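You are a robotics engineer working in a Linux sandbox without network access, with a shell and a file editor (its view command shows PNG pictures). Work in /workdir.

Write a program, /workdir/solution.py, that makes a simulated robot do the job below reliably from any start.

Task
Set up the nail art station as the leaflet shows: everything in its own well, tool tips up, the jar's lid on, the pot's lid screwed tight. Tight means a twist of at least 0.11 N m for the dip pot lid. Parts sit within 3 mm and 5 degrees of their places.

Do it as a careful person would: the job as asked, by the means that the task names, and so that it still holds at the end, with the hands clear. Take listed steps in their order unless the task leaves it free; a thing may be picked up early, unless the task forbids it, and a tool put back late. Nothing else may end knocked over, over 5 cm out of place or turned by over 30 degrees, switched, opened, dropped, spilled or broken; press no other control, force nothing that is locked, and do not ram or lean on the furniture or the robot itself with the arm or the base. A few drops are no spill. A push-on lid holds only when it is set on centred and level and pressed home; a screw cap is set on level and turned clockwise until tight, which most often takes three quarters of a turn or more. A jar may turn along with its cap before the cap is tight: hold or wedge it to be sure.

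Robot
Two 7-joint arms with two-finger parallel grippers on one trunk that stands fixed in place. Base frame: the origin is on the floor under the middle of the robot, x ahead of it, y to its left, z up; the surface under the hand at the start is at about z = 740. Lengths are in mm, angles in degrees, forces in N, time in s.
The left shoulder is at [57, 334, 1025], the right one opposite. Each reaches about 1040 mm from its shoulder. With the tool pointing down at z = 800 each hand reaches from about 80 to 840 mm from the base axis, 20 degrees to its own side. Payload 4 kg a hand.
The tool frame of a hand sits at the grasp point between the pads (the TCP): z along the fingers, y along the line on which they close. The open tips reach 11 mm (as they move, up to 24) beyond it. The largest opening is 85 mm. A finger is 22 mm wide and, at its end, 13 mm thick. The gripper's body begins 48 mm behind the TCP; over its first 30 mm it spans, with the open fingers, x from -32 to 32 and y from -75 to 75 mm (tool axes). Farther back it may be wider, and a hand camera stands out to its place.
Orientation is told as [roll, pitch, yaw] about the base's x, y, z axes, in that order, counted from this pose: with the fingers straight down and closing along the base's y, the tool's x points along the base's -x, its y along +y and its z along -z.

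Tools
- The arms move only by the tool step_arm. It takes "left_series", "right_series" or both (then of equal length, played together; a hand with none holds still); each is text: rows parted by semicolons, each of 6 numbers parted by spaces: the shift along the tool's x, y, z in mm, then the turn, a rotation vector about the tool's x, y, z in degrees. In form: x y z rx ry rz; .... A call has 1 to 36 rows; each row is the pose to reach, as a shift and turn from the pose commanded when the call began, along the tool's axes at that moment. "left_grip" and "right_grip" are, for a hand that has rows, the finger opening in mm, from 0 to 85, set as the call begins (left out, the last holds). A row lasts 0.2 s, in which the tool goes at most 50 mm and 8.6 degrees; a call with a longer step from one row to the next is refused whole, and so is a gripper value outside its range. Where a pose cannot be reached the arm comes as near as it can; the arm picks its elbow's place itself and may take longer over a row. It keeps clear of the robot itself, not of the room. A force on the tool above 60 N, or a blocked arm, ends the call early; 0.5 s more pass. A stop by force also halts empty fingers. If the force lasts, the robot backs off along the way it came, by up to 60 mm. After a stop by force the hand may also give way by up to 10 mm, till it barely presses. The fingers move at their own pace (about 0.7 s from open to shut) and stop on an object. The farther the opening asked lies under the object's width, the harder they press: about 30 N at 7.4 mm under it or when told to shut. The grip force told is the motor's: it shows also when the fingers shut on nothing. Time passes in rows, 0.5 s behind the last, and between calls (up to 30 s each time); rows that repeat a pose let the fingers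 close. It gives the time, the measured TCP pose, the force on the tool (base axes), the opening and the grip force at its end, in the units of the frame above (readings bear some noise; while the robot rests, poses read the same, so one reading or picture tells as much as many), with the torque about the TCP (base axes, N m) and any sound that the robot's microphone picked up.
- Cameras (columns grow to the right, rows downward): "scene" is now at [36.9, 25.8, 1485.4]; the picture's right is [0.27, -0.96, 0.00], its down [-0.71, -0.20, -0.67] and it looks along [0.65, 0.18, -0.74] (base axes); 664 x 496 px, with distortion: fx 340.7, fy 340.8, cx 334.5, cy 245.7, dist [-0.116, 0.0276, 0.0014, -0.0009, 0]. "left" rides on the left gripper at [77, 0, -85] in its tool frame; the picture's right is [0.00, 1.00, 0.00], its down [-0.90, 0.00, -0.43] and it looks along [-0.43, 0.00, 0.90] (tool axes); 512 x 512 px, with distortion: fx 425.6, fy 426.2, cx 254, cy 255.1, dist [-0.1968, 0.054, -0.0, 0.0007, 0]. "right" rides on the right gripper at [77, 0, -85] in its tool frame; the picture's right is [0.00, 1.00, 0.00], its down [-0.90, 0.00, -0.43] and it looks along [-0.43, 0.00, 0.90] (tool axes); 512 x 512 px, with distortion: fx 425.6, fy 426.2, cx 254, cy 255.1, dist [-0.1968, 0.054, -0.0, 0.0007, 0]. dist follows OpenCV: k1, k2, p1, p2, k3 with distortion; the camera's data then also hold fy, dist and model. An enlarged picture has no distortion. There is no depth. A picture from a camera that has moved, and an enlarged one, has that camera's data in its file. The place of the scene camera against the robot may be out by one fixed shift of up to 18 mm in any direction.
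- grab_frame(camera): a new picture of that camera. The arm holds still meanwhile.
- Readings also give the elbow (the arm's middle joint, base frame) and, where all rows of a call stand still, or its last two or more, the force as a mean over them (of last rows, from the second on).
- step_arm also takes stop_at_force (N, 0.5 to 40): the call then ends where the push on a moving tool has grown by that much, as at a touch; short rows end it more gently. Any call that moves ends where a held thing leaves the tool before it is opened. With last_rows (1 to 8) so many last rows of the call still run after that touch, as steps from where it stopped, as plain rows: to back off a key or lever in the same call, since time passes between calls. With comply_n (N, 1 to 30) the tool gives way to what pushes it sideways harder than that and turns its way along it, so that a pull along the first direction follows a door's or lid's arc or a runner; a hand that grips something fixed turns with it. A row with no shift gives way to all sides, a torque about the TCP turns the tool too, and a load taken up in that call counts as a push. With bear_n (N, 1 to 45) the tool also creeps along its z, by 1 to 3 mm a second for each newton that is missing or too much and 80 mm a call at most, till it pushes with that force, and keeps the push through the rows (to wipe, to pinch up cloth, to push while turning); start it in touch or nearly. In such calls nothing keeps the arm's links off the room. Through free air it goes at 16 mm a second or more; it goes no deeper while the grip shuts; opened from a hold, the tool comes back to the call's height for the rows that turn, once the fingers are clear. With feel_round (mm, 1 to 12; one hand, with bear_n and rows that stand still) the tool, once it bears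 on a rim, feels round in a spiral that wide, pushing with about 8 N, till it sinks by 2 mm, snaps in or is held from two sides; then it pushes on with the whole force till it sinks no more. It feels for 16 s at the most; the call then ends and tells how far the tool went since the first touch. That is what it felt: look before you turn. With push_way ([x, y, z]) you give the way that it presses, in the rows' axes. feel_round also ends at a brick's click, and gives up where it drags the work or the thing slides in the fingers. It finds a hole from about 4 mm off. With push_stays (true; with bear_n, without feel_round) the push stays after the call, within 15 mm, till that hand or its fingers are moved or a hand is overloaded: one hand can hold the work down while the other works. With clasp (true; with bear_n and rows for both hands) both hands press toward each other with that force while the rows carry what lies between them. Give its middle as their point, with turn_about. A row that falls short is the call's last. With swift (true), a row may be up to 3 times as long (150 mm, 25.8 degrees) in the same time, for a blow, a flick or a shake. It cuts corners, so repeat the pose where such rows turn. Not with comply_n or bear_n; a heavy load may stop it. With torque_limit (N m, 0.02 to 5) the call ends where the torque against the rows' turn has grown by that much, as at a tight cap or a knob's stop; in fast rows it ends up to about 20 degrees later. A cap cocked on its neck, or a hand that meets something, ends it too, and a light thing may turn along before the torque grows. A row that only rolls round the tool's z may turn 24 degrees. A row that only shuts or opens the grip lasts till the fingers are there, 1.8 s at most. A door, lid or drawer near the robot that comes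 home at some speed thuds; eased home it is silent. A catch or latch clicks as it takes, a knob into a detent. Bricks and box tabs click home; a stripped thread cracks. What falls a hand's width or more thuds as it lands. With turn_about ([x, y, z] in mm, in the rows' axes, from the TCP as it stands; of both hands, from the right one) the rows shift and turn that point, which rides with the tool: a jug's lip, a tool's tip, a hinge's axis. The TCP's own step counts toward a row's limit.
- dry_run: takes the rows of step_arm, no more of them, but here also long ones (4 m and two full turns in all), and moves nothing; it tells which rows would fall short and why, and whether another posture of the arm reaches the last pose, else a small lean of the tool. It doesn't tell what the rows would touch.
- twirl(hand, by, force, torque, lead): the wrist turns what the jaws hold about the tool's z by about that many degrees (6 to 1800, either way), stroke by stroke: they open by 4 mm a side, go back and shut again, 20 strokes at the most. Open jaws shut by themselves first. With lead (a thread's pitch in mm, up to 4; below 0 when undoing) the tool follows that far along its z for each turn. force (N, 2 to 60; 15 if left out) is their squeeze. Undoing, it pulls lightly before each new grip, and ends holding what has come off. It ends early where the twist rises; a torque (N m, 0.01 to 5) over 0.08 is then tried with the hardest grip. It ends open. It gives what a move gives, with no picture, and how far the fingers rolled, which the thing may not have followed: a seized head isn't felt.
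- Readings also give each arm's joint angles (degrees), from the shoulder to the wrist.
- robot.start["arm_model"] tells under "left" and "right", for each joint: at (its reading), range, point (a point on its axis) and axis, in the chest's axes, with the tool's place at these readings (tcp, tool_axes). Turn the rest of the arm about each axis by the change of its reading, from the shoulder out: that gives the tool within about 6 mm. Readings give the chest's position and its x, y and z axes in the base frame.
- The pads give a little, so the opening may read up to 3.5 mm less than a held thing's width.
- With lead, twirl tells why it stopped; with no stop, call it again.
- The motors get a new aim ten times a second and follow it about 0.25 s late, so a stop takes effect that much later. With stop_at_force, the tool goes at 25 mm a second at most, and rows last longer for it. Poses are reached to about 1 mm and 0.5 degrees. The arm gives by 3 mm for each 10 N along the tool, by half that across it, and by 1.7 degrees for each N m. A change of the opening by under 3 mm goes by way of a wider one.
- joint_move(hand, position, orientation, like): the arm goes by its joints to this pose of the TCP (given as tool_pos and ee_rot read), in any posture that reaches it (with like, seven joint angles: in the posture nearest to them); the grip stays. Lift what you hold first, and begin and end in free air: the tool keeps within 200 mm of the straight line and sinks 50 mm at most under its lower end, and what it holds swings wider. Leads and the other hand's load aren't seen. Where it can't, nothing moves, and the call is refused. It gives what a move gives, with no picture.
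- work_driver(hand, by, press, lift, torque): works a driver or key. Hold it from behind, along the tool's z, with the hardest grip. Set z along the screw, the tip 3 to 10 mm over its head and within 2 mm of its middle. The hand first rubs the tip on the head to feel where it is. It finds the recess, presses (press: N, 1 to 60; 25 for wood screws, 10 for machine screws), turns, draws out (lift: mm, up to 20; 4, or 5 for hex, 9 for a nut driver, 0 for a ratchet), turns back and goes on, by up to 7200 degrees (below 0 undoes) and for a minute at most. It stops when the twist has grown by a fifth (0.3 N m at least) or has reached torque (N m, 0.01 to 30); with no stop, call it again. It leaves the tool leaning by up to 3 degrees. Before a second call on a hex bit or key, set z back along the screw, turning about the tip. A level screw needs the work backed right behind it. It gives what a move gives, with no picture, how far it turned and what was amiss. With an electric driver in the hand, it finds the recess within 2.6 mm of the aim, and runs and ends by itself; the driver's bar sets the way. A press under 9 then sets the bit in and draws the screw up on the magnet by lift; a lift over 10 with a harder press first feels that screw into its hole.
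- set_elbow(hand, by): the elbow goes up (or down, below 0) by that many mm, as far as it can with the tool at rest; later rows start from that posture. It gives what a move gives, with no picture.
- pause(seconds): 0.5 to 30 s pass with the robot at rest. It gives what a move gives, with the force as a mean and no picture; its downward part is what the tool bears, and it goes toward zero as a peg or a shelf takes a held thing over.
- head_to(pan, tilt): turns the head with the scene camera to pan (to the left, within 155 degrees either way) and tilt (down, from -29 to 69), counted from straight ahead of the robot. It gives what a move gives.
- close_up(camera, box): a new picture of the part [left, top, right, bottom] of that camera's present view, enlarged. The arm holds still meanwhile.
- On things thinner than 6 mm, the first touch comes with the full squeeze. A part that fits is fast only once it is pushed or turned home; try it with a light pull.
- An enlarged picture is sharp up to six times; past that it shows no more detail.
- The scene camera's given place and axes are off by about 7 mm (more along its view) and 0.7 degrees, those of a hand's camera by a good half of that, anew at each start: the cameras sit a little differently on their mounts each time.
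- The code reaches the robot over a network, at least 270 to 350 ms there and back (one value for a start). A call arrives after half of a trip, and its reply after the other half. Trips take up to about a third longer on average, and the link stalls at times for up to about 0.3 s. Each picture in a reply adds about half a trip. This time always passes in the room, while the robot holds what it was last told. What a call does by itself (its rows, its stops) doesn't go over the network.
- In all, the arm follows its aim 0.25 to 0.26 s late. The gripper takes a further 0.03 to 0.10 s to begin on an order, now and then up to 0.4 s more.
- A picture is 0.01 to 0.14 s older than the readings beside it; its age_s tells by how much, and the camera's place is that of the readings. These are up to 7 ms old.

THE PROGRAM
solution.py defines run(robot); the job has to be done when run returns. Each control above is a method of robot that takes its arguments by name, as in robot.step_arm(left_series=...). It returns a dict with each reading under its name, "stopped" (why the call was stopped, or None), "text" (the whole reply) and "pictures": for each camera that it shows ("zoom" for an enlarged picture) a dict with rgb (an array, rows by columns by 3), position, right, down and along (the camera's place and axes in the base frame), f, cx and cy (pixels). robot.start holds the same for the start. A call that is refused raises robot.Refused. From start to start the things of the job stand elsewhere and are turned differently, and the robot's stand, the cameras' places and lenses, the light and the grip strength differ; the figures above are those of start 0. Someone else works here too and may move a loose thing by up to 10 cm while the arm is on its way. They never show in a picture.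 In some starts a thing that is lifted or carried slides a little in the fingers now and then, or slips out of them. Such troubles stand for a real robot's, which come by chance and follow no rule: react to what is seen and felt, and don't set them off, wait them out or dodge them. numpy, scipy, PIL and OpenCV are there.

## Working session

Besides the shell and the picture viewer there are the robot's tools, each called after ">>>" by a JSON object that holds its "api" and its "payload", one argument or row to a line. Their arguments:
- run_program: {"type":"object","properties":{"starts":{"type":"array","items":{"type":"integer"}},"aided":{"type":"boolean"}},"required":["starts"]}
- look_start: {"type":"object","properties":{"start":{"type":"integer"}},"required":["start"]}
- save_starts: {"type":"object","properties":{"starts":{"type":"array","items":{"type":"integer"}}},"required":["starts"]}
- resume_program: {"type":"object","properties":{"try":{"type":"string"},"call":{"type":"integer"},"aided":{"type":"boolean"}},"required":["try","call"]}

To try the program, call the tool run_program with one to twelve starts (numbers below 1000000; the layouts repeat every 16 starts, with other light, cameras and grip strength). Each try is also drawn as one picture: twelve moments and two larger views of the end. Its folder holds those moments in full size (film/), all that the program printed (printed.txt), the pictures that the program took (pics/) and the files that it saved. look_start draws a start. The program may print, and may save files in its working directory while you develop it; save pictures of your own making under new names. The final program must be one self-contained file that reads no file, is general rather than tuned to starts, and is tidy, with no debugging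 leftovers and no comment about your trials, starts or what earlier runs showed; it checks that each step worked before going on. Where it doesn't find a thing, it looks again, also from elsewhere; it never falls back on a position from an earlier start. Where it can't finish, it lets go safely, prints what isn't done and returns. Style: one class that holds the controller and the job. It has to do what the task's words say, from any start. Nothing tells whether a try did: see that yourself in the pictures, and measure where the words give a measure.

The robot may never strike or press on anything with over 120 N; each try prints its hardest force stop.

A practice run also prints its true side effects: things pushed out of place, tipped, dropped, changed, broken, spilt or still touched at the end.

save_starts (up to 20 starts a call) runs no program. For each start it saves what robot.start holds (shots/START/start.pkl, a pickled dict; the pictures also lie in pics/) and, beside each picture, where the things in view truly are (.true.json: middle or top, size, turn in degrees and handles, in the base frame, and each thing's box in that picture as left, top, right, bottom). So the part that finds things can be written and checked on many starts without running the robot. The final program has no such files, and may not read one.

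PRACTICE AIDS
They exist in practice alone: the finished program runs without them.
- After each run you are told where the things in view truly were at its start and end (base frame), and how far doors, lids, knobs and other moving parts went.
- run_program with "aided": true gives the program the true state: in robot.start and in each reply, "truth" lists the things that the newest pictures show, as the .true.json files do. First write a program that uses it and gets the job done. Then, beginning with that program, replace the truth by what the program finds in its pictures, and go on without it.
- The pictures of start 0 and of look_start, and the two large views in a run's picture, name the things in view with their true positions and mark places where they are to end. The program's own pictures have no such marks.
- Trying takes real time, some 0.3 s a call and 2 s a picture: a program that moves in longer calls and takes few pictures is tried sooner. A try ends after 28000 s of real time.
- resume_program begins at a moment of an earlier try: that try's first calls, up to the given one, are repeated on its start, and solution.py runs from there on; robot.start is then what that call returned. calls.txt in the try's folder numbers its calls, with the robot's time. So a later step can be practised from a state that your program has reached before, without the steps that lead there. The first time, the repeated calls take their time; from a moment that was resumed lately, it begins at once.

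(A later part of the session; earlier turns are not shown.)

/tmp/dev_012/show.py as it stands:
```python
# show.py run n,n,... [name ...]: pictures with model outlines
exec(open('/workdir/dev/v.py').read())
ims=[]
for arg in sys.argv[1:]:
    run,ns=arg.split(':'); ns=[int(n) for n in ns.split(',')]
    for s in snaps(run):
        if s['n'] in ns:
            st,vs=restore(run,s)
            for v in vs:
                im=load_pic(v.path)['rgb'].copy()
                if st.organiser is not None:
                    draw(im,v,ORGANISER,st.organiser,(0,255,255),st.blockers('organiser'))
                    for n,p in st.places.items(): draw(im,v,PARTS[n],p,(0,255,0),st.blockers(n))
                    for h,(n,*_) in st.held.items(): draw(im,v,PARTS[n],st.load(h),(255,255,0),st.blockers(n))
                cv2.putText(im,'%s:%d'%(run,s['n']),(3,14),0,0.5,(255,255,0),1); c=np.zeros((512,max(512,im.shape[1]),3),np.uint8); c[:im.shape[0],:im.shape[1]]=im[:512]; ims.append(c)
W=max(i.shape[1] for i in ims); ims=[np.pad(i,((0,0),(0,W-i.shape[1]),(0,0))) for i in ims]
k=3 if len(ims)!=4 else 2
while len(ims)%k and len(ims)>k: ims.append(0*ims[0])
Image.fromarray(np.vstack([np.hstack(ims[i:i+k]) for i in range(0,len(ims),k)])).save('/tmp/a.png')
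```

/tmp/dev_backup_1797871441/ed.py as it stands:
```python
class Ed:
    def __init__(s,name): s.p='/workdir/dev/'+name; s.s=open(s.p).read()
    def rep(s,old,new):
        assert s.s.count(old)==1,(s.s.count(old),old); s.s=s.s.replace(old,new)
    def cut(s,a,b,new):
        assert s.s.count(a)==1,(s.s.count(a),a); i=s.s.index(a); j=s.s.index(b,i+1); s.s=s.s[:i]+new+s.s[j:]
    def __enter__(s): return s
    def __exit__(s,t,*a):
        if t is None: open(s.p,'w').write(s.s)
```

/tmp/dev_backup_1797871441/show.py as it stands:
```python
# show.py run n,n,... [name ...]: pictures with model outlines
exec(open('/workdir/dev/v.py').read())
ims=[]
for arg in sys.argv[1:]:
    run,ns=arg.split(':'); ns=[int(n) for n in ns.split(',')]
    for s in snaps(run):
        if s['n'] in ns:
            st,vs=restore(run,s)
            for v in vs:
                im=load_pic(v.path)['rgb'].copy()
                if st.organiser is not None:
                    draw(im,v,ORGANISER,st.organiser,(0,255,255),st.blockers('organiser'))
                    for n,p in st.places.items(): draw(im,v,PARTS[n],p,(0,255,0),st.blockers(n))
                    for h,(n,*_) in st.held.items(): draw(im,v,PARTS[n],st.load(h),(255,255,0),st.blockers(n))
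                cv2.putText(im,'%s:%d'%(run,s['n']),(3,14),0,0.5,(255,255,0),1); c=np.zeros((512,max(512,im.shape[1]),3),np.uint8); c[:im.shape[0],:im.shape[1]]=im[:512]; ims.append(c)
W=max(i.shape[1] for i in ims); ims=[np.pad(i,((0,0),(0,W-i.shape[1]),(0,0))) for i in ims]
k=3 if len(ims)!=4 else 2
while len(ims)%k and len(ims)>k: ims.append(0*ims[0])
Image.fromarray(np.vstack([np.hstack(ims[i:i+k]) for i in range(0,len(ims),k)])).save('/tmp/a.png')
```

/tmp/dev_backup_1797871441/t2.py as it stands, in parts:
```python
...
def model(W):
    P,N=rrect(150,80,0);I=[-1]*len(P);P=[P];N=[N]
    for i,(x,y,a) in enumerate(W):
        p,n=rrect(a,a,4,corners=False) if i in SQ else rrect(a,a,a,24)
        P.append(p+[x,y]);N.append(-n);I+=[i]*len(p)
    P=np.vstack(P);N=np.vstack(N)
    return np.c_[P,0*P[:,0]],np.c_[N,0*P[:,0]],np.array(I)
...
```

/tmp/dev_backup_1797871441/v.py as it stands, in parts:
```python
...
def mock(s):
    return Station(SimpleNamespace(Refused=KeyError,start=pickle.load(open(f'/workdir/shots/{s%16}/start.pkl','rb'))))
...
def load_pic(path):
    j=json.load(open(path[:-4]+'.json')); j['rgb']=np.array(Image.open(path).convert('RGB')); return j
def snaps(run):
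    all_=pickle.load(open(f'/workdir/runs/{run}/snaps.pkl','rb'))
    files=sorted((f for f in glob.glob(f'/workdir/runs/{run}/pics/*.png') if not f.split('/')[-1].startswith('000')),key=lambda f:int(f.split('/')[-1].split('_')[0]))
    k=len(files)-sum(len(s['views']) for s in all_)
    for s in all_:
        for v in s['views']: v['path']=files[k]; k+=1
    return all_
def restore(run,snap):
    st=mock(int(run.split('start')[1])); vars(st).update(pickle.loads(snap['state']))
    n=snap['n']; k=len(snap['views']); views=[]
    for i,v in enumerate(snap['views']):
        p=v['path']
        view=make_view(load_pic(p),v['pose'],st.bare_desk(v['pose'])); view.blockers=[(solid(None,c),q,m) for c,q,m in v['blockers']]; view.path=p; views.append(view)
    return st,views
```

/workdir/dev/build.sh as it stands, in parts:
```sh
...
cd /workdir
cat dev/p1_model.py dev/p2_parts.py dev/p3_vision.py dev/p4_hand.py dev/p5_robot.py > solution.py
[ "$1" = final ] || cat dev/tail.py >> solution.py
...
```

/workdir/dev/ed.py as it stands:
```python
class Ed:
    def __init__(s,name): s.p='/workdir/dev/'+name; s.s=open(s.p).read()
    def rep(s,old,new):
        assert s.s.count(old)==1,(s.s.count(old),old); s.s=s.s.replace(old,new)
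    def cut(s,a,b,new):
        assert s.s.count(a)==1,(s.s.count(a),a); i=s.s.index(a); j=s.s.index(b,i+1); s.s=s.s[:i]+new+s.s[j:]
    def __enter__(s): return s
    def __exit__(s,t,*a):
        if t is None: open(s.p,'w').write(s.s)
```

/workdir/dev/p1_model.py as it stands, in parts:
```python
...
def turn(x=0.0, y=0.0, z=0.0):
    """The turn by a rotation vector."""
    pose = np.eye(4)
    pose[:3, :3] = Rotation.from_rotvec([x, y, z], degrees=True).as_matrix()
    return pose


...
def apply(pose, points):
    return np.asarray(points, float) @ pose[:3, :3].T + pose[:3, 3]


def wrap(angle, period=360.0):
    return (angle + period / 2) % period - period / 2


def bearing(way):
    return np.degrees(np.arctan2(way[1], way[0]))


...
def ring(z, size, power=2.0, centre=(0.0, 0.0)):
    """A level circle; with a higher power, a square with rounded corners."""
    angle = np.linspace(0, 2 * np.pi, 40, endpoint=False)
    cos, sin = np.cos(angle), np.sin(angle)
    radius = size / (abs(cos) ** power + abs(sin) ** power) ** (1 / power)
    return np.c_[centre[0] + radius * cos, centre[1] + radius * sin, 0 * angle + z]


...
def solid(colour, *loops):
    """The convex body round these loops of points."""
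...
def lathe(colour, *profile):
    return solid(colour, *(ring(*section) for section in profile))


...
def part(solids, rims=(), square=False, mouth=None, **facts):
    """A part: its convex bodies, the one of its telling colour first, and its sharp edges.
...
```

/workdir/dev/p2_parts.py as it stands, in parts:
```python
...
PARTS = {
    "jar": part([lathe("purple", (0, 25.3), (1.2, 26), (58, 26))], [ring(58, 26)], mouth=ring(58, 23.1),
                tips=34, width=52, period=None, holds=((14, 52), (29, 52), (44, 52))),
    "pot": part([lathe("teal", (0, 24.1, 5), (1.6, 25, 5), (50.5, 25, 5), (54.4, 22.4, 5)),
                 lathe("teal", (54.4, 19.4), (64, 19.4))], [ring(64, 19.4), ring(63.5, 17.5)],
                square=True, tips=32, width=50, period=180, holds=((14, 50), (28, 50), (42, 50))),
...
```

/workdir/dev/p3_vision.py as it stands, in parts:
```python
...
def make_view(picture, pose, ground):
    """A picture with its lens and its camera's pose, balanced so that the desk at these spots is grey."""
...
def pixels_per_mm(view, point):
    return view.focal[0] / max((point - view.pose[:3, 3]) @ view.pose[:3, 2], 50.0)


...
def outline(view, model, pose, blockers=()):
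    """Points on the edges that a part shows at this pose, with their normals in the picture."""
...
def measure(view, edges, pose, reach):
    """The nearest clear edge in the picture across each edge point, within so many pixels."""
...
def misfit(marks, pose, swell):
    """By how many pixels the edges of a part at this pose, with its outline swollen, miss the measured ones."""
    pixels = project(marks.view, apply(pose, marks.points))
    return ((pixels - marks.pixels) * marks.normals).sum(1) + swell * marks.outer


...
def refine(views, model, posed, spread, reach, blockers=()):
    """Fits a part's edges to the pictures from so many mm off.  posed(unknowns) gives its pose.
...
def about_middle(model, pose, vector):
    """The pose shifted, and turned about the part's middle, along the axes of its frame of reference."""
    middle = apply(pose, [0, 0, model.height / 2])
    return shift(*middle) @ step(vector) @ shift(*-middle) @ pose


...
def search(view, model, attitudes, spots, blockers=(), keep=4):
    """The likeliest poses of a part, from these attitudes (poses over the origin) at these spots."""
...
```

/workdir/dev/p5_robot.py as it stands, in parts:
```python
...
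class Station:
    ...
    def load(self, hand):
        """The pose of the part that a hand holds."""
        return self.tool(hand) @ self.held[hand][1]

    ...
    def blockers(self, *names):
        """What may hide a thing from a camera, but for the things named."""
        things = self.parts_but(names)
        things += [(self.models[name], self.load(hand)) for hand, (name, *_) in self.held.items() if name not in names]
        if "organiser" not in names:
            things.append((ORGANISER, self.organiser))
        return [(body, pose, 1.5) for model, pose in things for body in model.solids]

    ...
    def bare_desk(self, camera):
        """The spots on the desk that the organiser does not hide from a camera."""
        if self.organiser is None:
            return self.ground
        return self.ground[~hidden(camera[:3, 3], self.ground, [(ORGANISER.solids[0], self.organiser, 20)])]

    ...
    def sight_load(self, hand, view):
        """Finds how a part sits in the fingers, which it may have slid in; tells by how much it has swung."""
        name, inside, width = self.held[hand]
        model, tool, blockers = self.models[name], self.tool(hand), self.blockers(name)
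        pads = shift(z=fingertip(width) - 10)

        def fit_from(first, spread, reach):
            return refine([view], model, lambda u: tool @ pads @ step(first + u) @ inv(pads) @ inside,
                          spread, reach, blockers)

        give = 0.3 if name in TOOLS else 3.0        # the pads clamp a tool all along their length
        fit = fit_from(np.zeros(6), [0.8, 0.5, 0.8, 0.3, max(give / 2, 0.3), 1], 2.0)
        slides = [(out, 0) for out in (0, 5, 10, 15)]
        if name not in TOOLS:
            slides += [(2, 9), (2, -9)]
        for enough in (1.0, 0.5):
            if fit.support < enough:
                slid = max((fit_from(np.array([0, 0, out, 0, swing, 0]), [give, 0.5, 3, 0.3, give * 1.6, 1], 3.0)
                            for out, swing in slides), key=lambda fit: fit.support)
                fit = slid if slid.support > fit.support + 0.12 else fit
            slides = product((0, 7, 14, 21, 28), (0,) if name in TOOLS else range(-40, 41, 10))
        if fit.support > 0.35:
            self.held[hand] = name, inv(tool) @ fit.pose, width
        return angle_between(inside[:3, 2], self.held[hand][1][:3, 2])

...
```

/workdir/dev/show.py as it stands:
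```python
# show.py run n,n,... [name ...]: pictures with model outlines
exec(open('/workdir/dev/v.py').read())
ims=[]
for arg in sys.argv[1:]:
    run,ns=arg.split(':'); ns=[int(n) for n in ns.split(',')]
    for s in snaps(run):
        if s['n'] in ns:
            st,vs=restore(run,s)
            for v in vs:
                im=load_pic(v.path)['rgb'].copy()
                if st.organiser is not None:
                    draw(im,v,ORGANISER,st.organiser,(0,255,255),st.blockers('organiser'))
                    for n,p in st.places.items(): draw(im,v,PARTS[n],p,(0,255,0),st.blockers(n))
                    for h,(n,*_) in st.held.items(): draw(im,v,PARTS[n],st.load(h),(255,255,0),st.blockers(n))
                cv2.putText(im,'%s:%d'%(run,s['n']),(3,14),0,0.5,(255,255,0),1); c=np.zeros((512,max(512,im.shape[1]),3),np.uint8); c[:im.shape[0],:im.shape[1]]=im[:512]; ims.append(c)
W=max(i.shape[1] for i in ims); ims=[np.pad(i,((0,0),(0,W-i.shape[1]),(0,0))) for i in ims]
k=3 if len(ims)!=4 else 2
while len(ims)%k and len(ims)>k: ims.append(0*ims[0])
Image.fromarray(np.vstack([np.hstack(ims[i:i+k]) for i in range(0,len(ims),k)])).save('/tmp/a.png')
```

View /tmp/a.png

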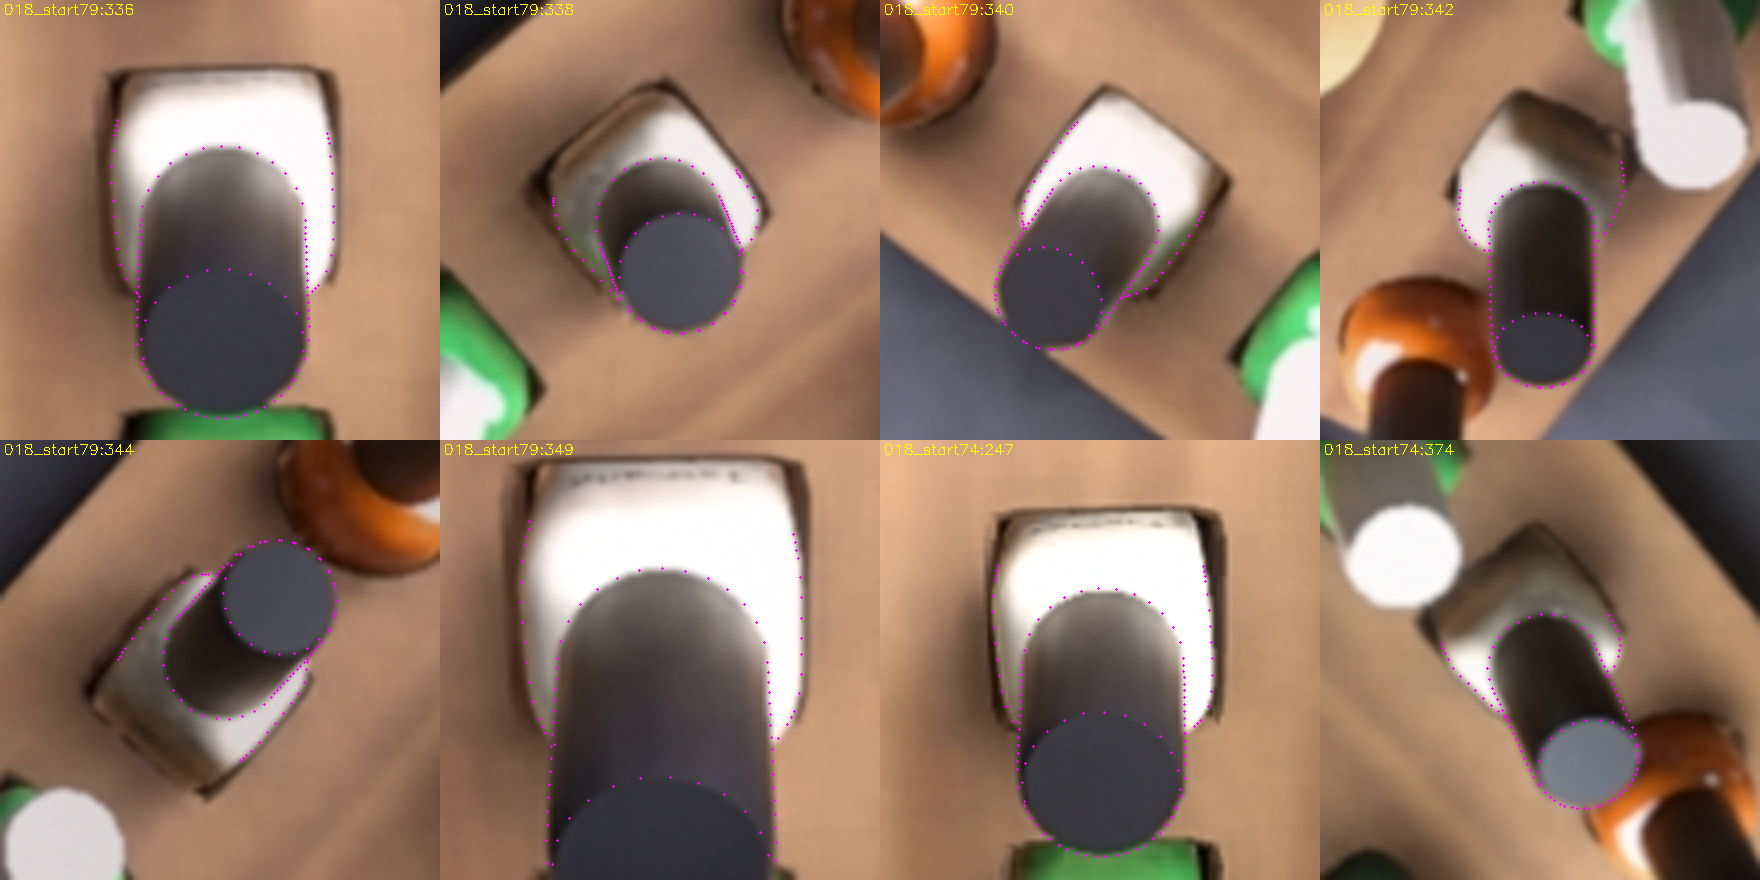

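```bash
cd /workdir/runs; f(){ awk -v a=$2 -v b=$3 '{n=($1=="."?$2:$1)} n>=a&&n<=b' $1/trace.txt | cut -c1-200 | sed -E 's/ j\[[^]]*\]//; s/ M\[[^]]*\]//'; }; f 018_start74 231 247; echo; f 018_start72 193 207; echo; f 018_start72 174 188
```

```text
231 t614 r1232 sight ivory 0.27 [413.1, -288.7, 740.0]@71.4 err[0.1, 0.3, -0.0] true@72.0/0
   . 232 t618 step r n10 {'stop_at_force': 5} -> [412.7, -288.3, 808.6] [-0.1, -0.1, 161.1] w41.7 F[-0.2, 0.2, 0.0] 
   . 234 t620 step r n1 {'right_grip': 0.0} -> [412.8, -288.4, 809.1] [-0.1, -0.1, 161.1] w20.9 F[0.3, -0.4, 0.5] 
234 t620 r1238 closed ivory 20.90 err[-0.2, 0.6, -0.0] true@72.0/0
   . 235 t628 step r n30  -> [457.5, 129.7, 930.3] [0.0, -0.4, -89.1] w20.3 F[0.2, -0.3, -0.6] 
   . 236 t630 step r n3  -> [457.6, 126.8, 887.9] [-0.1, 0.1, -89.2] w20.3 F[-0.2, 0.4, -0.9] 
237 t630 r1254 load ivory [-0.0, 0.0, 1.0] [-0.0, 0.7, -0.2] err[-0.5, -1.6, -1.2] true@-175.0/0
237 t630 r1254 organiser [0.1, -0.5, -0.6, 0.0, 0.0, -0.1]
   . 238 t632 step r n1  -> [458.0, 130.3, 874.1] [0.0, -0.9, -89.7] w20.3 F[0.7, -0.1, -1.0] 
   . 239 t634 step r n6 {'stop_at_force': 4} -> [458.5, 130.2, 845.8] [0.0, -0.9, -89.1] w20.3 F[1.1, 0.6, -0.9] 
   . 240 t635 step r n1  -> [457.2, 128.7, 846.9] [0.0, -0.9, -89.6] w20.3 F[-0.6, -0.6, -0.6] 
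   . 241 t636 step r n1  -> [458.1, 128.8, 845.6] [-0.1, -0.4, -89.6] w20.3 F[-0.2, -0.1, -1.2] 
   . 242 t637 step r n1  -> [458.6, 128.8, 846.9] [0.0, -0.9, -89.1] w20.3 F[0.3, -0.7, -0.3] 
   . 243 t638 step r n1  -> [457.2, 129.9, 845.4] [0.0, -0.9, -89.6] w20.3 F[-1.0, 0.2, -0.1] 
   . 244 t643 step r n21 {'stop_at_force': 2.5} -> [457.1, 128.4, 825.9] [0.0, -0.9, -89.6] w20.3 F[0.3, 0.0, 0.3] stopped in row 18 (right hand): 
244 t643 r1268 lower ivory 0.71 [-0.6, -0.9]
   . 245 t644 step r n1 {'right_grip': 44.9} -> [457.1, 128.4, 825.8] [0.0, -0.9, -89.6] w45.3 F[0.7, -0.3, -0.3] 
   . 246 t646 step r n4  -> [456.7, 131.7, 925.6] [0.1, -0.7, -89.6] w45.3 F[0.1, 0.3, -1.0] 
247 t646 r1273 organiser [0.2, 0.4, 0.2, 0.0, 0.0, 0.1]
247 t646 r1273 in place ivory True 0.92 [-1.0, -0.7] 0.35 err[0.0, -0.7, -0.9] true@-175.0/0
247 t646 r1275 choose amber right [-150.0, 0.0, 0.0] cost=8.18 lean=0 back=0.00 more=20 direct=True

193 t502 r1014 sight ivory 0.68 [566.1, -57.8, 739.9]@35.4 err[-0.9, 0.2, -0.1] true@36.0/0
   . 194 t506 step r n10 {'stop_at_force': 5} -> [566.3, -57.8, 806.8] [0.0, -0.1, -144.6] w41.2 F[-0.7, 0.1, -0.2] 
   . 196 t508 step r n1 {'right_grip': 0.0} -> [566.2, -57.9, 806.8] [0.0, 0.0, -144.6] w20.6 F[0.3, -0.3, 1.0] 
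196 t508 r1020 closed ivory 20.60 err[-1.2, -1.1, -0.1] true@36.0/1
   . 197 t514 step r n19  -> [452.9, 59.2, 886.7] [0.2, -0.2, -179.7] w20.6 F[-0.2, 0.0, -1.7] 
198 t514 r1032 load ivory [0.7, -0.8, 0.2] [-0.2, 1.0, 0.0] err[-1.6, 1.0, -0.4] true@6.0/1
198 t514 r1032 organiser [-0.6, 0.5, -0.3, 0.0, 0.0, -0.1]
   . 199 t516 step r n1  -> [453.1, 58.3, 870.0] [-0.3, -0.7, -179.7] w20.6 F[0.9, 0.1, -0.5] 
   . 200 t518 step r n6 {'stop_at_force': 4} -> [454.3, 57.2, 843.6] [-0.3, -1.2, -179.7] w20.6 F[-0.4, -1.1, 0.0] 
   . 201 t519 step r n1  -> [453.0, 57.2, 843.3] [-0.3, -1.2, -179.7] w20.6 F[0.0, 0.6, -0.3] 
   . 202 t520 step r n1  -> [454.3, 58.1, 844.3] [0.2, -0.7, -179.7] w20.6 F[0.5, -0.6, -0.3] 
   . 203 t522 step r n1  -> [453.0, 58.2, 844.0] [-0.3, -1.2, -179.2] w20.6 F[0.0, 0.6, -0.1] 
   . 204 t526 step r n21 {'stop_at_force': 2.5} -> [453.6, 58.2, 823.4] [-0.3, -1.2, -179.2] w20.6 F[0.3, 0.3, 0.0] stopped in row 17 (right hand
204 t526 r1046 lower ivory 0.61 [-0.2, 0.5]
   . 205 t527 step r n1 {'right_grip': 44.6} -> [453.6, 58.2, 823.3] [-0.3, -1.2, -179.2] w45.2 F[0.3, 0.1, 0.5] 
   . 206 t529 step r n4  -> [456.2, 57.8, 925.2] [-0.4, -1.1, -179.2] w45.2 F[-0.2, 0.2, 0.1] 
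207 t529 r1052 organiser [0.0, 0.2, 0.9, 0.0, 0.0, 0.0]
207 t529 r1052 in place ivory True 0.90 [-0.2, -0.2] 5.42 err[-0.6, 0.8, 0.5] true@6.0/0
207 t529 r1052 choose ivory right [-174.2, 0.0, 0.0] cost=3.35 lean=0 back=0.00 more=20 direct=True

174 t465 r967 sight jade 0.26 [650.8, -161.4, 739.9]@56.5 err[-1.2, -0.4, -0.1] true@-123.0/0
   . 175 t467 step r n1  -> [650.4, -161.0, 854.4] [0.2, 0.0, -123.4] w40.9 F[-0.7, -0.4, -0.7] 
   . 176 t470 step r n10 {'stop_at_force': 5} -> [650.0, -161.4, 806.5] [0.1, 0.0, -123.4] w40.9 F[-0.1, 0.1, 0.4] 
   . 178 t472 step r n1 {'right_grip': 0.0} -> [650.0, -161.5, 806.5] [-0.3, -0.3, -123.4] w21.0 F[-0.5, 0.2, -0.5] 
178 t472 r974 closed jade 21.00 err[-1.0, -1.2, -0.1] true@-123.0/1
   . 179 t479 step r n23  -> [505.6, 58.9, 884.4] [-0.1, -0.1, -179.8] w21.0 F[-0.9, -0.1, -0.8] 
180 t479 r985 load jade [1.2, -0.0, -0.3] [-0.2, 1.4, 0.2] err[-0.8, 0.1, -0.9] true@-179.0/1
180 t479 r985 organiser [0.1, 0.5, -0.1, 0.0, 0.0, -0.0]
   . 181 t481 step r n1  -> [506.0, 58.7, 871.4] [-0.2, -1.5, -179.3] w21.0 F[0.2, -0.2, -0.9] 
   . 182 t483 step r n6 {'stop_at_force': 4} -> [504.0, 58.7, 841.8] [-0.1, -1.6, -179.2] w21.0 F[0.0, -0.6, -0.5] 
   . 183 t484 step r n1  -> [505.4, 58.7, 842.5] [0.0, -2.1, -179.8] w21.0 F[-0.5, -0.1, -0.5] 
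   . 184 t486 step r n1  -> [504.8, 58.6, 843.4] [-0.6, -1.6, -179.2] w21.0 F[-0.5, -0.5, -0.2] 
   . 185 t490 step r n21 {'stop_at_force': 2.5} -> [504.8, 59.1, 822.6] [-0.5, -1.7, -179.2] w21.0 F[-0.6, 0.3, 0.1] stopped in row 17 (right hand):
185 t490 r998 lower jade 0.76 [-0.2, 0.8]
   . 186 t491 step r n1 {'right_grip': 45.0} -> [504.9, 59.1, 822.6] [-0.5, -1.7, -179.2] w45.0 F[0.1, 1.1, 0.9] 
   . 187 t493 step r n4  -> [506.0, 57.8, 922.1] [-0.5, -1.6, -179.2] w45.0 F[0.4, -0.4, -0.6] 
188 t493 r1003 organiser [0.4, -0.3, 0.6, 0.0, 0.0, 0.1]
188 t493 r1004 in place jade True 0.75 [-0.6, 0.4] -0.80 err[-0.4, -0.0, 0.1] true@-177.0/0
188 t493 r1004 choose ivory right [-145.3, 0.0, 0.0] cost=3.46 lean=0 back=0.00 more=20 direct=True
```

```bash
cd /workdir/dev; python show.py 018_start74:237,204 018_start72:198,180 018_start79:194 016_start48:289 
```

```text
(no output)
```

View /tmp/a.png

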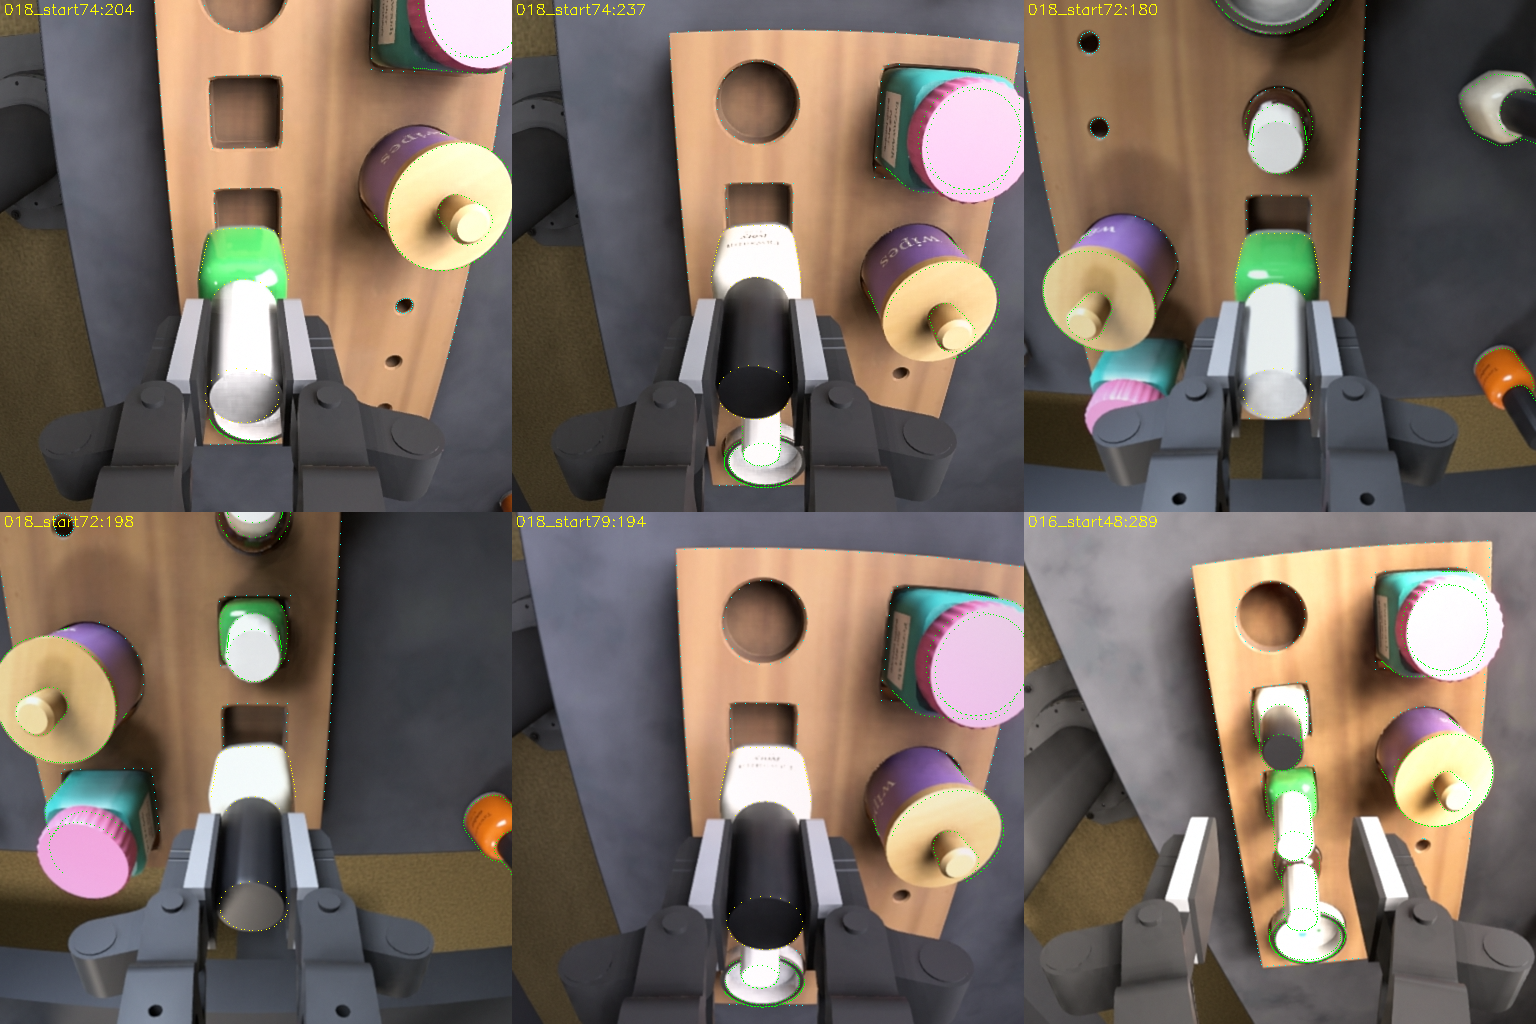

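```bash
cd /workdir/dev; cat > t28.py <<'EOF'
exec(open('/workdir/dev/v.py').read())
import collections,re
from multiprocessing import Pool
def one(run):
    out=[]
    ns={int(l.split()[0]) for l in open(f'/workdir/runs/{run}/trace.txt') if re.search(r' load (jade|ivory|pot) \[',l)}
    for s in snaps(run):
        if s['n'] not in ns or len(s['views'])!=1: continue
        st,vs=restore(run,s)
        for hand,(name,inside,w) in list(st.held.items()):
            if name not in('jade','ivory','pot') or name not in s['truth']: continue
            t=s['truth'][name]
            if t['tilt']>8: continue
            before=wrap(bearing(st.load(hand)[:,0])-t['yaw'],90)
            st.sight_load(hand,vs[0])
            out.append((name,run,s['n'],before,wrap(bearing(st.load(hand)[:,0])-t['yaw'],90)))
    return out
runs=[d.split('/')[-1] for d in sorted(glob.glob('/workdir/runs/01[678]_*'))]
with Pool(4) as p: R=sum(p.map(one,runs),[])
for n in('jade','ivory','pot'):
    r=[x for x in R if x[0]==n]; a=np.array([x[3:] for x in r])
    print(n,len(r),'mean',a.mean(0).round(2),'sd',a.std(0).round(2),[(x[1][-7:],x[2],round(x[3],1),round(x[4],1)) for x in sorted(r,key=lambda x:-abs(x[4]))[:5]])
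EOF
nproc; time python t28.py
python - <<'EOF'
from ed import Ed
with Ed('p5_robot.py') as e:
    e.rep("""        fit = fit_from(np.zeros(6), [0.8, 0.5, 0.8, 0.3, max(give / 2, 0.3), 1], 2.0)""","""        spin = 10 if model.square else 1            # a bottle may spin as the fingers close on its cap
        fit = fit_from(np.zeros(6), [0.8, 0.5, 0.8, 0.3, max(give / 2, 0.3), spin], 2.0)""")
    e.rep("[give, 0.5, 3, 0.3, give * 1.6, 1]","[give, 0.5, 3, 0.3, give * 1.6, spin]")
EOF
time python t28.py
```

```text
2
jade 32 mean [0.95 0.92] sd [2.03 2.05] [('start67', 219, np.float64(6.7), np.float64(6.7)), ('start67', 201, np.float64(6.3), np.float64(6.3)), ('start37', 185, np.float64(4.8), np.float64(4.6)), ('start75', 191, np.float64(4.6), np.float64(4.0)), ('start37', 198, np.float64(4.0), np.float64(3.9))]
ivory 32 mean [0.93 0.8 ] sd [2.41 2.37] [('start62', 216, np.float64(6.5), np.float64(6.7)), ('start72', 198, np.float64(-5.7), np.float64(-5.7)), ('start75', 227, np.float64(5.7), np.float64(5.1)), ('start48', 276, np.float64(5.6), np.float64(4.5)), ('start50', 311, np.float64(3.9), np.float64(3.9))]
pot 31 mean [-0.02 -0.19] sd [0.4  0.36] [('start51', 63, np.float64(-0.9), np.float64(-1.0)), ('start50', 97, np.float64(-0.8), np.float64(-0.9)), ('start48', 58, np.float64(-0.1), np.float64(-0.7)), ('start39', 59, np.float64(-0.3), np.float64(-0.6)), ('start53', 91, np.float64(-0.4), np.float64(-0.5))]
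jade 32 mean [0.95 0.73] sd [2.03 4.67] [('start74', 204, np.float64(0.9), np.float64(11.7)), ('start66', 176, np.float64(0.2), np.float64(-9.2)), ('start64', 232, np.float64(0.3), np.float64(9.0)), ('start45', 203, np.float64(1.1), np.float64(7.7)), ('start68', 181, np.float64(-0.8), np.float64(-7.1))]
ivory 32 mean [ 0.93 -1.03] sd [2.41 4.37] [('start67', 257, np.float64(0.2), np.float64(-10.7)), ('start64', 254, np.float64(-0.2), np.float64(-9.8)), ('start39', 195, np.float64(0.7), np.float64(-9.4)), ('start59', 313, np.float64(-0.5), np.float64(-8.9)), ('start52', 292, np.float64(-0.6), np.float64(-7.6))]
pot 31 mean [-0.02 -0.24] sd [0.4  0.36] [('start51', 63, np.float64(-0.9), np.float64(-1.0)), ('start50', 97, np.float64(-0.8), np.float64(-0.9)), ('start48', 58, np.float64(-0.1), np.float64(-0.9)), ('start39', 59, np.float64(-0.3), np.float64(-0.7)), ('start53', 91, np.float64(-0.4), np.float64(-0.6))]
real	0m42.466s
user	1m17.397s
sys	0m3.326s

real	0m44.129s
user	1m21.860s
sys	0m2.341s
```

```bash
cd /workdir/dev; cat > t29.py <<'EOF'
exec(open('/workdir/dev/v.py').read())
import re
out=[]
for run in [d.split('/')[-1] for d in sorted(glob.glob('/workdir/runs/01[678]_*'))]:
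    L=[l for l in open(f'/workdir/runs/{run}/trace.txt')]
    kind={}
    for l in L:
        m=re.search(r'^(\d+) t\d+ r\d+ (load|sight|in place) (jade|ivory) ',l)
        if m: kind.setdefault(int(m.group(1)),[]).append((m.group(2),m.group(3)))
    for s in snaps(run):
        if s['n'] not in kind or len(s['views'])!=1 or len(kind[s['n']])>1: continue
        k,name=kind[s['n']][0]
        if name not in s['truth'] or s['truth'][name]['tilt']>4: continue
        st,vs=restore(run,s); v=vs[0]; v.hsv=v.hsv
        hand=next((h for h in st.held if st.held[h][0]==name),None)
        if k=='load' and not hand: continue
        pose=st.load(hand) if hand else st.places.get(name)
        if pose is None: continue
        out.append(dict(run=run,n=s['n'],kind=k,name=name,pose=pose,truth=s['truth'][name],path=v.path,vpose=v.pose,vblock=[(b.corners,p,m) for b,p,m in v.blockers],state=s['state'],hand=hand))
pickle.dump(out,open('/tmp/sq.pkl','wb'))
for k in('load',):
    print(k,sorted(round(float(wrap(bearing(o['pose'][:,0])-o['truth']['yaw'],90)),1) for o in out if o['kind']==k))
print(len(out))
EOF
python t29.py; cat fitshape.py | head -50
```

```text
load [-5.7, -3.8, -1.6, -1.1, -1.0, -0.9, -0.8, -0.7, -0.6, -0.5, -0.5, -0.3, -0.2, -0.2, -0.2, -0.2, -0.1, -0.1, 0.0, 0.0, -0.0, 0.1, 0.2, 0.2, 0.2, 0.2, 0.3, 0.3, 0.3, 0.4, 0.4, 0.4, 0.4, 0.5, 0.5, 0.5, 0.6, 0.7, 0.7, 0.7, 0.8, 0.8, 0.9, 0.9, 0.9, 1.0, 1.0, 1.1, 1.1, 1.3, 1.6, 1.7, 2.0, 3.9, 3.9, 3.9, 4.0, 4.6, 4.8, 5.6, 5.7, 6.3, 6.5, 6.7]
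299
import pickle,sys
exec(open('p1_model.py').read()); exec(open('p3_vision.py').read())
from lib0 import MOUNT1
from scipy.optimize import minimize
np.set_printoptions(precision=2,suppress=True,linewidth=160)
L=[e for e in pickle.load(open('/workdir/runs/005_start1/log.pkl','rb')) if not e['tag'].startswith('step')]
def bottle(c,size,sq):
    def f(v):
        p=v[0] if sq else 2
        return part([lathe(c,(v[1],size,p),(v[2],size,p),(v[3],size-v[4],p),(v[5],v[6],2)),lathe('white',(v[5],v[7]),(v[8],v[9]),(76,v[10]))],[ring(76,v[10])])
    return f,[4.5,4,28,33,1.5,36,11.5,11,73,9.7,9]
S={'jade polish bottle':bottle('green',15,1),'ivory polish bottle':bottle('cream',15,1),'amber polish bottle':bottle('orange',17.5,0),'cocoa polish bottle':bottle('brown',15,0),
'dip pot':(lambda v:part([lathe('teal',(0,v[1],v[0]),(v[2],25,v[0]),(v[3],25,v[0]),(v[4],v[5],v[0])),lathe('teal',(v[4],v[6]),(64,v[6]))],[ring(64,v[6]),ring(v[7],v[8])]),[5,24,2,50,54,22.5,19.3,63.5,17.5]),
'wipes jar':(lambda v:part([lathe('purple',(0,v[0]),(v[1],26),(58,26))],[ring(58,26),ring(58,v[2])]),[25,1,23]),
'wipes jar lid':(lambda v:part([lathe('beech',(v[0],27),(v[1],27)),lathe('beech',(v[1],v[2]),(v[3],v[4]),(30,v[5]))],[ring(v[1],27),ring(30,v[5])]),[7,13,7,28,8,6]),
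'dip pot lid':(lambda v:part([lathe('pink',(0,v[0]),(v[1],v[0]),(14,v[2]))],[ring(14,v[2])]),[23.4,13,22.3]),
'mixing saucer':(lambda v:part([lathe('cream',(v[1],v[0]),(v[3],v[0]))],[ring(v[3],v[0]),ring(v[3],v[2])]),[28.2,3,24.8,18]),
}
tiles=[]
for n,(f,v0) in list(S.items())[4:]:
    E=[e for e in L if e['tag']==n];v=np.array(v0,float)
    t={a['name']:a for a in E[0]['truth']}[n]
    V=[make_view(e['pic'],e['T']@MOUNT1[e['cam']]) for e in E]
    P=[shift(*t['centre'][:2],740)@turn(z=t['yaw'])]*len(V)
    def cost(v,P):
        m=f(v);c=0
        for w,p in zip(V,P):
            ed=outline(w,m,p);mk=measure(w,ed,p,6);c+=np.average(np.log1p(mk.offset**2/1.5),weights=mk.weight+1e-9)
        return c+0.01*((v-v0)**2).sum()
    for it in range(3):
        P=[refine(w,f(v),lambda u:about_middle(f(v),p,[*u[:3],0,0,u[3]]),[5,5,.02,5],[8,5,4]).pose for w,p in zip(V,P)]
        for k in range(len(v)):
            c=[cost(v+d*np.eye(len(v))[k],P) for d in (-.8,-.4,-.15,0,.15,.4,.8)]
            v[k]+=(-.8,-.4,-.15,0,.15,.4,.8)[np.argmin(c)]
    print(n,v,round(cost(v,P),2),[vector_of(p)[[0,1,2,5]] for p in P],t['centre'],t['yaw'])
    for w,p,e in zip(V,P,E):
        im=e['pic']['rgb'].copy();ed=outline(w,f(v),p)
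        for q in project(w,apply(p,ed.points)):cv2.circle(im,tuple(np.round(q).astype(int)),1,(255,255,0),-1)
        tiles.append(cv2.resize(im[26:486,56:456],None,fx=.7,fy=.7,interpolation=cv2.INTER_AREA))
tiles+= [tiles[0]*0]*(15-len(tiles))
cv2.imwrite('a.png',np.vstack([np.hstack(tiles[k:k+5]) for k in (0,5,10)])[...,::-1])
```

```bash
cd /workdir/dev; cat > t30.py <<'EOF'
exec(open('/workdir/dev/v.py').read())
import collections
from multiprocessing import Pool
D=pickle.load(open('/tmp/sq.pkl','rb'))
def get(o):
    st=mock(int(o['run'].split('start')[1])); vars(st).update(pickle.loads(o['state']))
    v=make_view(load_pic(o['path']),o['vpose'],st.bare_desk(o['vpose'])); v.blockers=[(solid(None,c),q,m) for c,q,m in o['vblock']]
    return st,v
def one(o):
    st,v=get(o); name=o['name']; m=PARTS[name]; bl=st.blockers(name)
    pose=o['pose']@turn(z=-wrap(bearing(o['pose'][:,0])-o['truth']['yaw'],90))
    held=o['kind']=='load'
    fit=refine([v],m,lambda u: about_middle(m,pose,[*u,0]),[5,5,2 if held else .3,1.5 if held else .01,1.5 if held else .01],3,bl)
    e=outline(v,m,fit.pose,bl); mk=measure(v,e,fit.pose,3)
    d=-misfit(mk,fit.pose,0); sc=np.array([pixels_per_mm(v,p) for p in apply(fit.pose,e.points)])
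    return dict(kind=o['kind'] if fit.pose[2,3]<745 or held else 'well',name=name,pts=e.points,own=e.owners,d=d/sc,w=mk.weight,sc=sc,sup=fit.support)
if __name__=='__main__':
    with Pool(2) as p: R=p.map(one,D)
    for kind in('load','sight'):
      for name in('jade','ivory'):
        r=[x for x in R if x['kind']==kind and x['name']==name]
        P,O,d,w=(np.concatenate([x[k] for x in r]) for k in('pts','own','d','w'))
        ang=abs(wrap(np.degrees(np.arctan2(P[:,1],P[:,0])),90))
        print(kind,name,len(r),'sup',np.mean([x['sup'] for x in r]).round(2))
        for lo,hi in((0,4.1),(4.1,10),(10,18),(18,27.4),(27.4,27.6),(27.6,32.9),(32.9,33.1),(33.1,37)):
            row=[]
            for a,b in((0,9),(9,18),(18,27),(27,36),(36,46)):
                k=(O==0)&(P[:,2]>=lo)&(P[:,2]<hi)&(ang>=a)&(ang<b)&(w>.5)
                row.append('%5.2f(%4d)'%(np.median(d[k]),k.sum()) if k.sum()>5 else ' '*11)
            print('  body',lo,hi,'\t',*row)
        print('  cap',[(lo,round(float(np.median(d[k])),2)) for lo,hi in((36,37),(37,50),(50,62),(62,72.9),(72.9,73.1),(73.1,77)) for k in [(O==1)&(P[:,2]>=lo)&(P[:,2]<hi)&(w>.5)] if k.sum()>5],'rim',np.median(d[(O<0)&(w>.5)]).round(2))
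EOF
time python t30.py
```

```text
load jade 32 sup 0.89
  body 0 4.1 	  0.54(  62)  0.60(  62)  0.55(  65)  0.03( 104) -0.04( 186)
  body 4.1 10 	                         -0.11(  45) -0.17(  65) -0.20(  28)
  body 10 18 	                         -0.03(  81) -0.05( 104) -0.07(  56)
  body 18 27.4 	                          0.01(  84)  0.01( 108)  0.01(  56)
  body 27.4 27.6 	              0.05(  21)  0.06(  59)  0.02(  22)            
  body 27.6 32.9 	                                                            
  body 32.9 33.1 	                                                            
  body 33.1 37 	                                                            
  cap [(36, -0.05), (62, 0.06), (72.9, -0.03), (73.1, -0.0)] rim -0.01
load ivory 32 sup 0.9
  body 0 4.1 	  0.13(  62)  0.12(  62)  0.13(  63)  0.05(  98) -0.06( 173)
  body 4.1 10 	                         -0.06(  29) -0.06(  78) -0.02(  19)
  body 10 18 	                          0.01(  55)  0.00( 130) -0.47(  45)
  body 18 27.4 	                          0.07(  56)  0.03( 135) -0.37(  43)
  body 27.4 27.6 	 -0.02(   8)  0.14(  18)  0.08(  56)  0.09(  22)            
  body 27.6 32.9 	                                                            
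  body 32.9 33.1 	                                                            
  body 33.1 37 	                                                            
  cap [(36, -0.15), (37, 0.11), (62, 0.02), (72.9, 0.08), (73.1, -0.01)] rim -0.0
sight jade 56 sup 0.89
  body 0 4.1 	  0.58( 114)  0.40( 115)  0.85( 115)  0.12( 217)  0.03( 296)
  body 4.1 10 	                         -0.04(  71) -0.11( 128) -0.12(  47)
  body 10 18 	                          0.04( 115) -0.07( 202) -0.05(  95)
  body 18 27.4 	                          0.03( 124) -0.03( 219) -0.02(  94)
  body 27.4 27.6 	 -0.03( 222) -0.03( 219) -0.05( 220) -0.05( 187) -0.20(  85)
  body 27.6 32.9 	                                                 -0.06( 217)
  body 32.9 33.1 	                                                 -0.03(  55)
  body 33.1 37 	                                                            
  cap [(36, -0.05), (37, 0.13), (50, 0.12), (62, 0.08), (72.9, -0.02), (73.1, -0.02)] rim 0.01
sight ivory 58 sup 0.87
  body 0 4.1 	  0.77( 116)  0.76( 116)  0.71( 115)  0.42( 214)  0.21( 296)
  body 4.1 10 	                         -0.04(  75) -0.03( 135) -0.06(  48)
  body 10 18 	                         -0.00( 116) -0.00( 215)  0.02(  90)
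  body 18 27.4 	                          0.02( 127)  0.02( 232)  0.04(  92)
  body 27.4 27.6 	  0.03( 232)  0.03( 233)  0.04( 235)  0.01( 206)  0.02( 131)
  body 27.6 32.9 	                                                  0.08( 231)
  body 32.9 33.1 	                                                 -0.66(  52)
  body 33.1 37 	                                                            
  cap [(36, -0.21), (37, -0.08), (50, -0.16), (62, -0.12), (72.9, -0.12), (73.1, -0.08)] rim 0.07
real	0m31.081s
user	0m57.616s
sys	0m1.240s
```

```bash
cd /workdir/dev; cat > t31.py <<'EOF'
exec(open('/workdir/dev/t30.py').read().split('def one')[0])
def bot(colour,cap,prof):
    body = lathe(colour, *[(z,15-d,4.1) for z,d in prof], (27.5, 15, 4.1), (33, 13.6, 4.1), (36.4, 11.5))
    return part([body, lathe(cap, (36.4, 10.85), (73, 9.7), (76, 9))], [ring(76, 9)], square=True)
V={'old':[(4,0)],'a':[(0,1.5),(2.5,0)],'b':[(0,1),(1.5,0)],'c':[(0,2),(1,.8),(3,0)],'d':[(2.5,0)]}
M={(k,n):bot(*c,p) for k,p in V.items() for n,c in(('jade',('green','white')),('ivory',('cream','black')))}
def one(o):
    st,v=get(o); name=o['name']; bl=st.blockers(name); pose=o['pose']; r={}
    held=o['kind']=='load'; kind=o['kind'] if pose[2,3]<745 or held else 'well'
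    for k in V:
        m=M[k,name]
        for tag,sp in(('free',[3,3,3,3,3,10]),('level',[5,5,.3,.01,.01,10])):
            if held and tag=='level': continue
            fit=refine([v],m,lambda u: about_middle(m,pose,u),sp,2.5,bl)
            r[kind,name,tag,k]=(wrap(bearing(fit.pose[:,0])-o['truth']['yaw'],90),fit.support)
    return r
if __name__=='__main__':
    with Pool(2) as p: R=p.map(one,D)
    S=collections.defaultdict(list)
    for r in R:
        for k,x in r.items(): S[k].append(x)
    for k in sorted(S):
        a=np.array(S[k]); print(k,len(a),'mean %.2f sd %.2f max %.1f sup %.2f'%(a[:,0].mean(),a[:,0].std(),abs(a[:,0]).max(),a[:,1].mean()))
EOF
time python t31.py
```

```text
('load', 'ivory', 'free', 'a') 32 mean -0.00 sd 0.88 max 3.3 sup 0.91
('load', 'ivory', 'free', 'b') 32 mean -0.56 sd 1.04 max 3.1 sup 0.92
('load', 'ivory', 'free', 'c') 32 mean -0.37 sd 1.49 max 5.0 sup 0.91
('load', 'ivory', 'free', 'd') 32 mean -0.00 sd 0.88 max 3.3 sup 0.91
('load', 'ivory', 'free', 'old') 32 mean -0.51 sd 1.95 max 6.1 sup 0.90
('load', 'jade', 'free', 'a') 32 mean 0.88 sd 1.61 max 5.7 sup 0.91
('load', 'jade', 'free', 'b') 32 mean 1.00 sd 1.72 max 6.3 sup 0.91
('load', 'jade', 'free', 'c') 32 mean 0.44 sd 1.86 max 5.5 sup 0.91
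('load', 'jade', 'free', 'd') 32 mean 0.88 sd 1.61 max 5.7 sup 0.91
('load', 'jade', 'free', 'old') 32 mean 0.16 sd 1.90 max 3.5 sup 0.89
('sight', 'ivory', 'free', 'a') 58 mean 0.35 sd 0.62 max 1.7 sup 0.90
('sight', 'ivory', 'free', 'b') 58 mean 0.24 sd 0.62 max 1.7 sup 0.90
('sight', 'ivory', 'free', 'c') 58 mean 0.30 sd 0.65 max 1.9 sup 0.90
('sight', 'ivory', 'free', 'd') 58 mean 0.35 sd 0.62 max 1.7 sup 0.90
('sight', 'ivory', 'free', 'old') 58 mean 0.36 sd 0.85 max 3.7 sup 0.89
('sight', 'ivory', 'level', 'a') 58 mean 0.22 sd 0.80 max 2.7 sup 0.89
('sight', 'ivory', 'level', 'b') 58 mean 0.23 sd 0.82 max 2.9 sup 0.90
('sight', 'ivory', 'level', 'c') 58 mean 0.23 sd 0.88 max 3.0 sup 0.88
('sight', 'ivory', 'level', 'd') 58 mean 0.22 sd 0.80 max 2.7 sup 0.89
('sight', 'ivory', 'level', 'old') 58 mean 0.22 sd 0.92 max 3.6 sup 0.87
('sight', 'jade', 'free', 'a') 56 mean 0.06 sd 1.05 max 5.7 sup 0.91
('sight', 'jade', 'free', 'b') 56 mean 0.01 sd 0.83 max 3.5 sup 0.91
('sight', 'jade', 'free', 'c') 56 mean -0.01 sd 1.06 max 5.7 sup 0.91
('sight', 'jade', 'free', 'd') 56 mean 0.06 sd 1.05 max 5.7 sup 0.91
('sight', 'jade', 'free', 'old') 56 mean 0.06 sd 0.98 max 5.2 sup 0.90
('sight', 'jade', 'level', 'a') 56 mean 0.10 sd 0.99 max 4.3 sup 0.89
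('sight', 'jade', 'level', 'b') 56 mean 0.11 sd 0.84 max 2.5 sup 0.89
('sight', 'jade', 'level', 'c') 56 mean 0.12 sd 0.99 max 4.2 sup 0.89
('sight', 'jade', 'level', 'd') 56 mean 0.10 sd 0.99 max 4.3 sup 0.89
('sight', 'jade', 'level', 'old') 56 mean 0.16 sd 0.77 max 2.2 sup 0.89
('well', 'ivory', 'free', 'a') 77 mean -1.05 sd 1.15 max 3.8 sup 0.92
('well', 'ivory', 'free', 'b') 77 mean -1.04 sd 1.21 max 4.0 sup 0.92
('well', 'ivory', 'free', 'c') 77 mean -1.06 sd 1.10 max 4.0 sup 0.92
('well', 'ivory', 'free', 'd') 77 mean -1.05 sd 1.15 max 3.8 sup 0.92
('well', 'ivory', 'free', 'old') 77 mean -1.08 sd 1.14 max 4.0 sup 0.92
('well', 'ivory', 'level', 'a') 77 mean -1.14 sd 1.29 max 3.8 sup 0.92
('well', 'ivory', 'level', 'b') 77 mean -1.14 sd 1.32 max 4.0 sup 0.92
('well', 'ivory', 'level', 'c') 77 mean -1.18 sd 1.32 max 3.9 sup 0.92
('well', 'ivory', 'level', 'd') 77 mean -1.14 sd 1.29 max 3.8 sup 0.92
('well', 'ivory', 'level', 'old') 77 mean -1.16 sd 1.34 max 4.0 sup 0.92
('well', 'jade', 'free', 'a') 44 mean -0.36 sd 0.91 max 3.0 sup 0.87
('well', 'jade', 'free', 'b') 44 mean -0.34 sd 0.89 max 2.7 sup 0.87
('well', 'jade', 'free', 'c') 44 mean -0.31 sd 0.90 max 3.0 sup 0.87
('well', 'jade', 'free', 'd') 44 mean -0.36 sd 0.91 max 3.0 sup 0.87
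('well', 'jade', 'free', 'old') 44 mean -0.34 sd 0.93 max 2.9 sup 0.87
('well', 'jade', 'level', 'a') 44 mean -0.19 sd 1.31 max 4.8 sup 0.87
('well', 'jade', 'level', 'b') 44 mean -0.18 sd 1.32 max 4.7 sup 0.86
('well', 'jade', 'level', 'c') 44 mean -0.14 sd 1.28 max 4.7 sup 0.87
('well', 'jade', 'level', 'd') 44 mean -0.19 sd 1.31 max 4.8 sup 0.87
('well', 'jade', 'level', 'old') 44 mean -0.18 sd 1.31 max 4.7 sup 0.87
real	2m1.237s
user	3m52.862s
sys	0m1.325s
```

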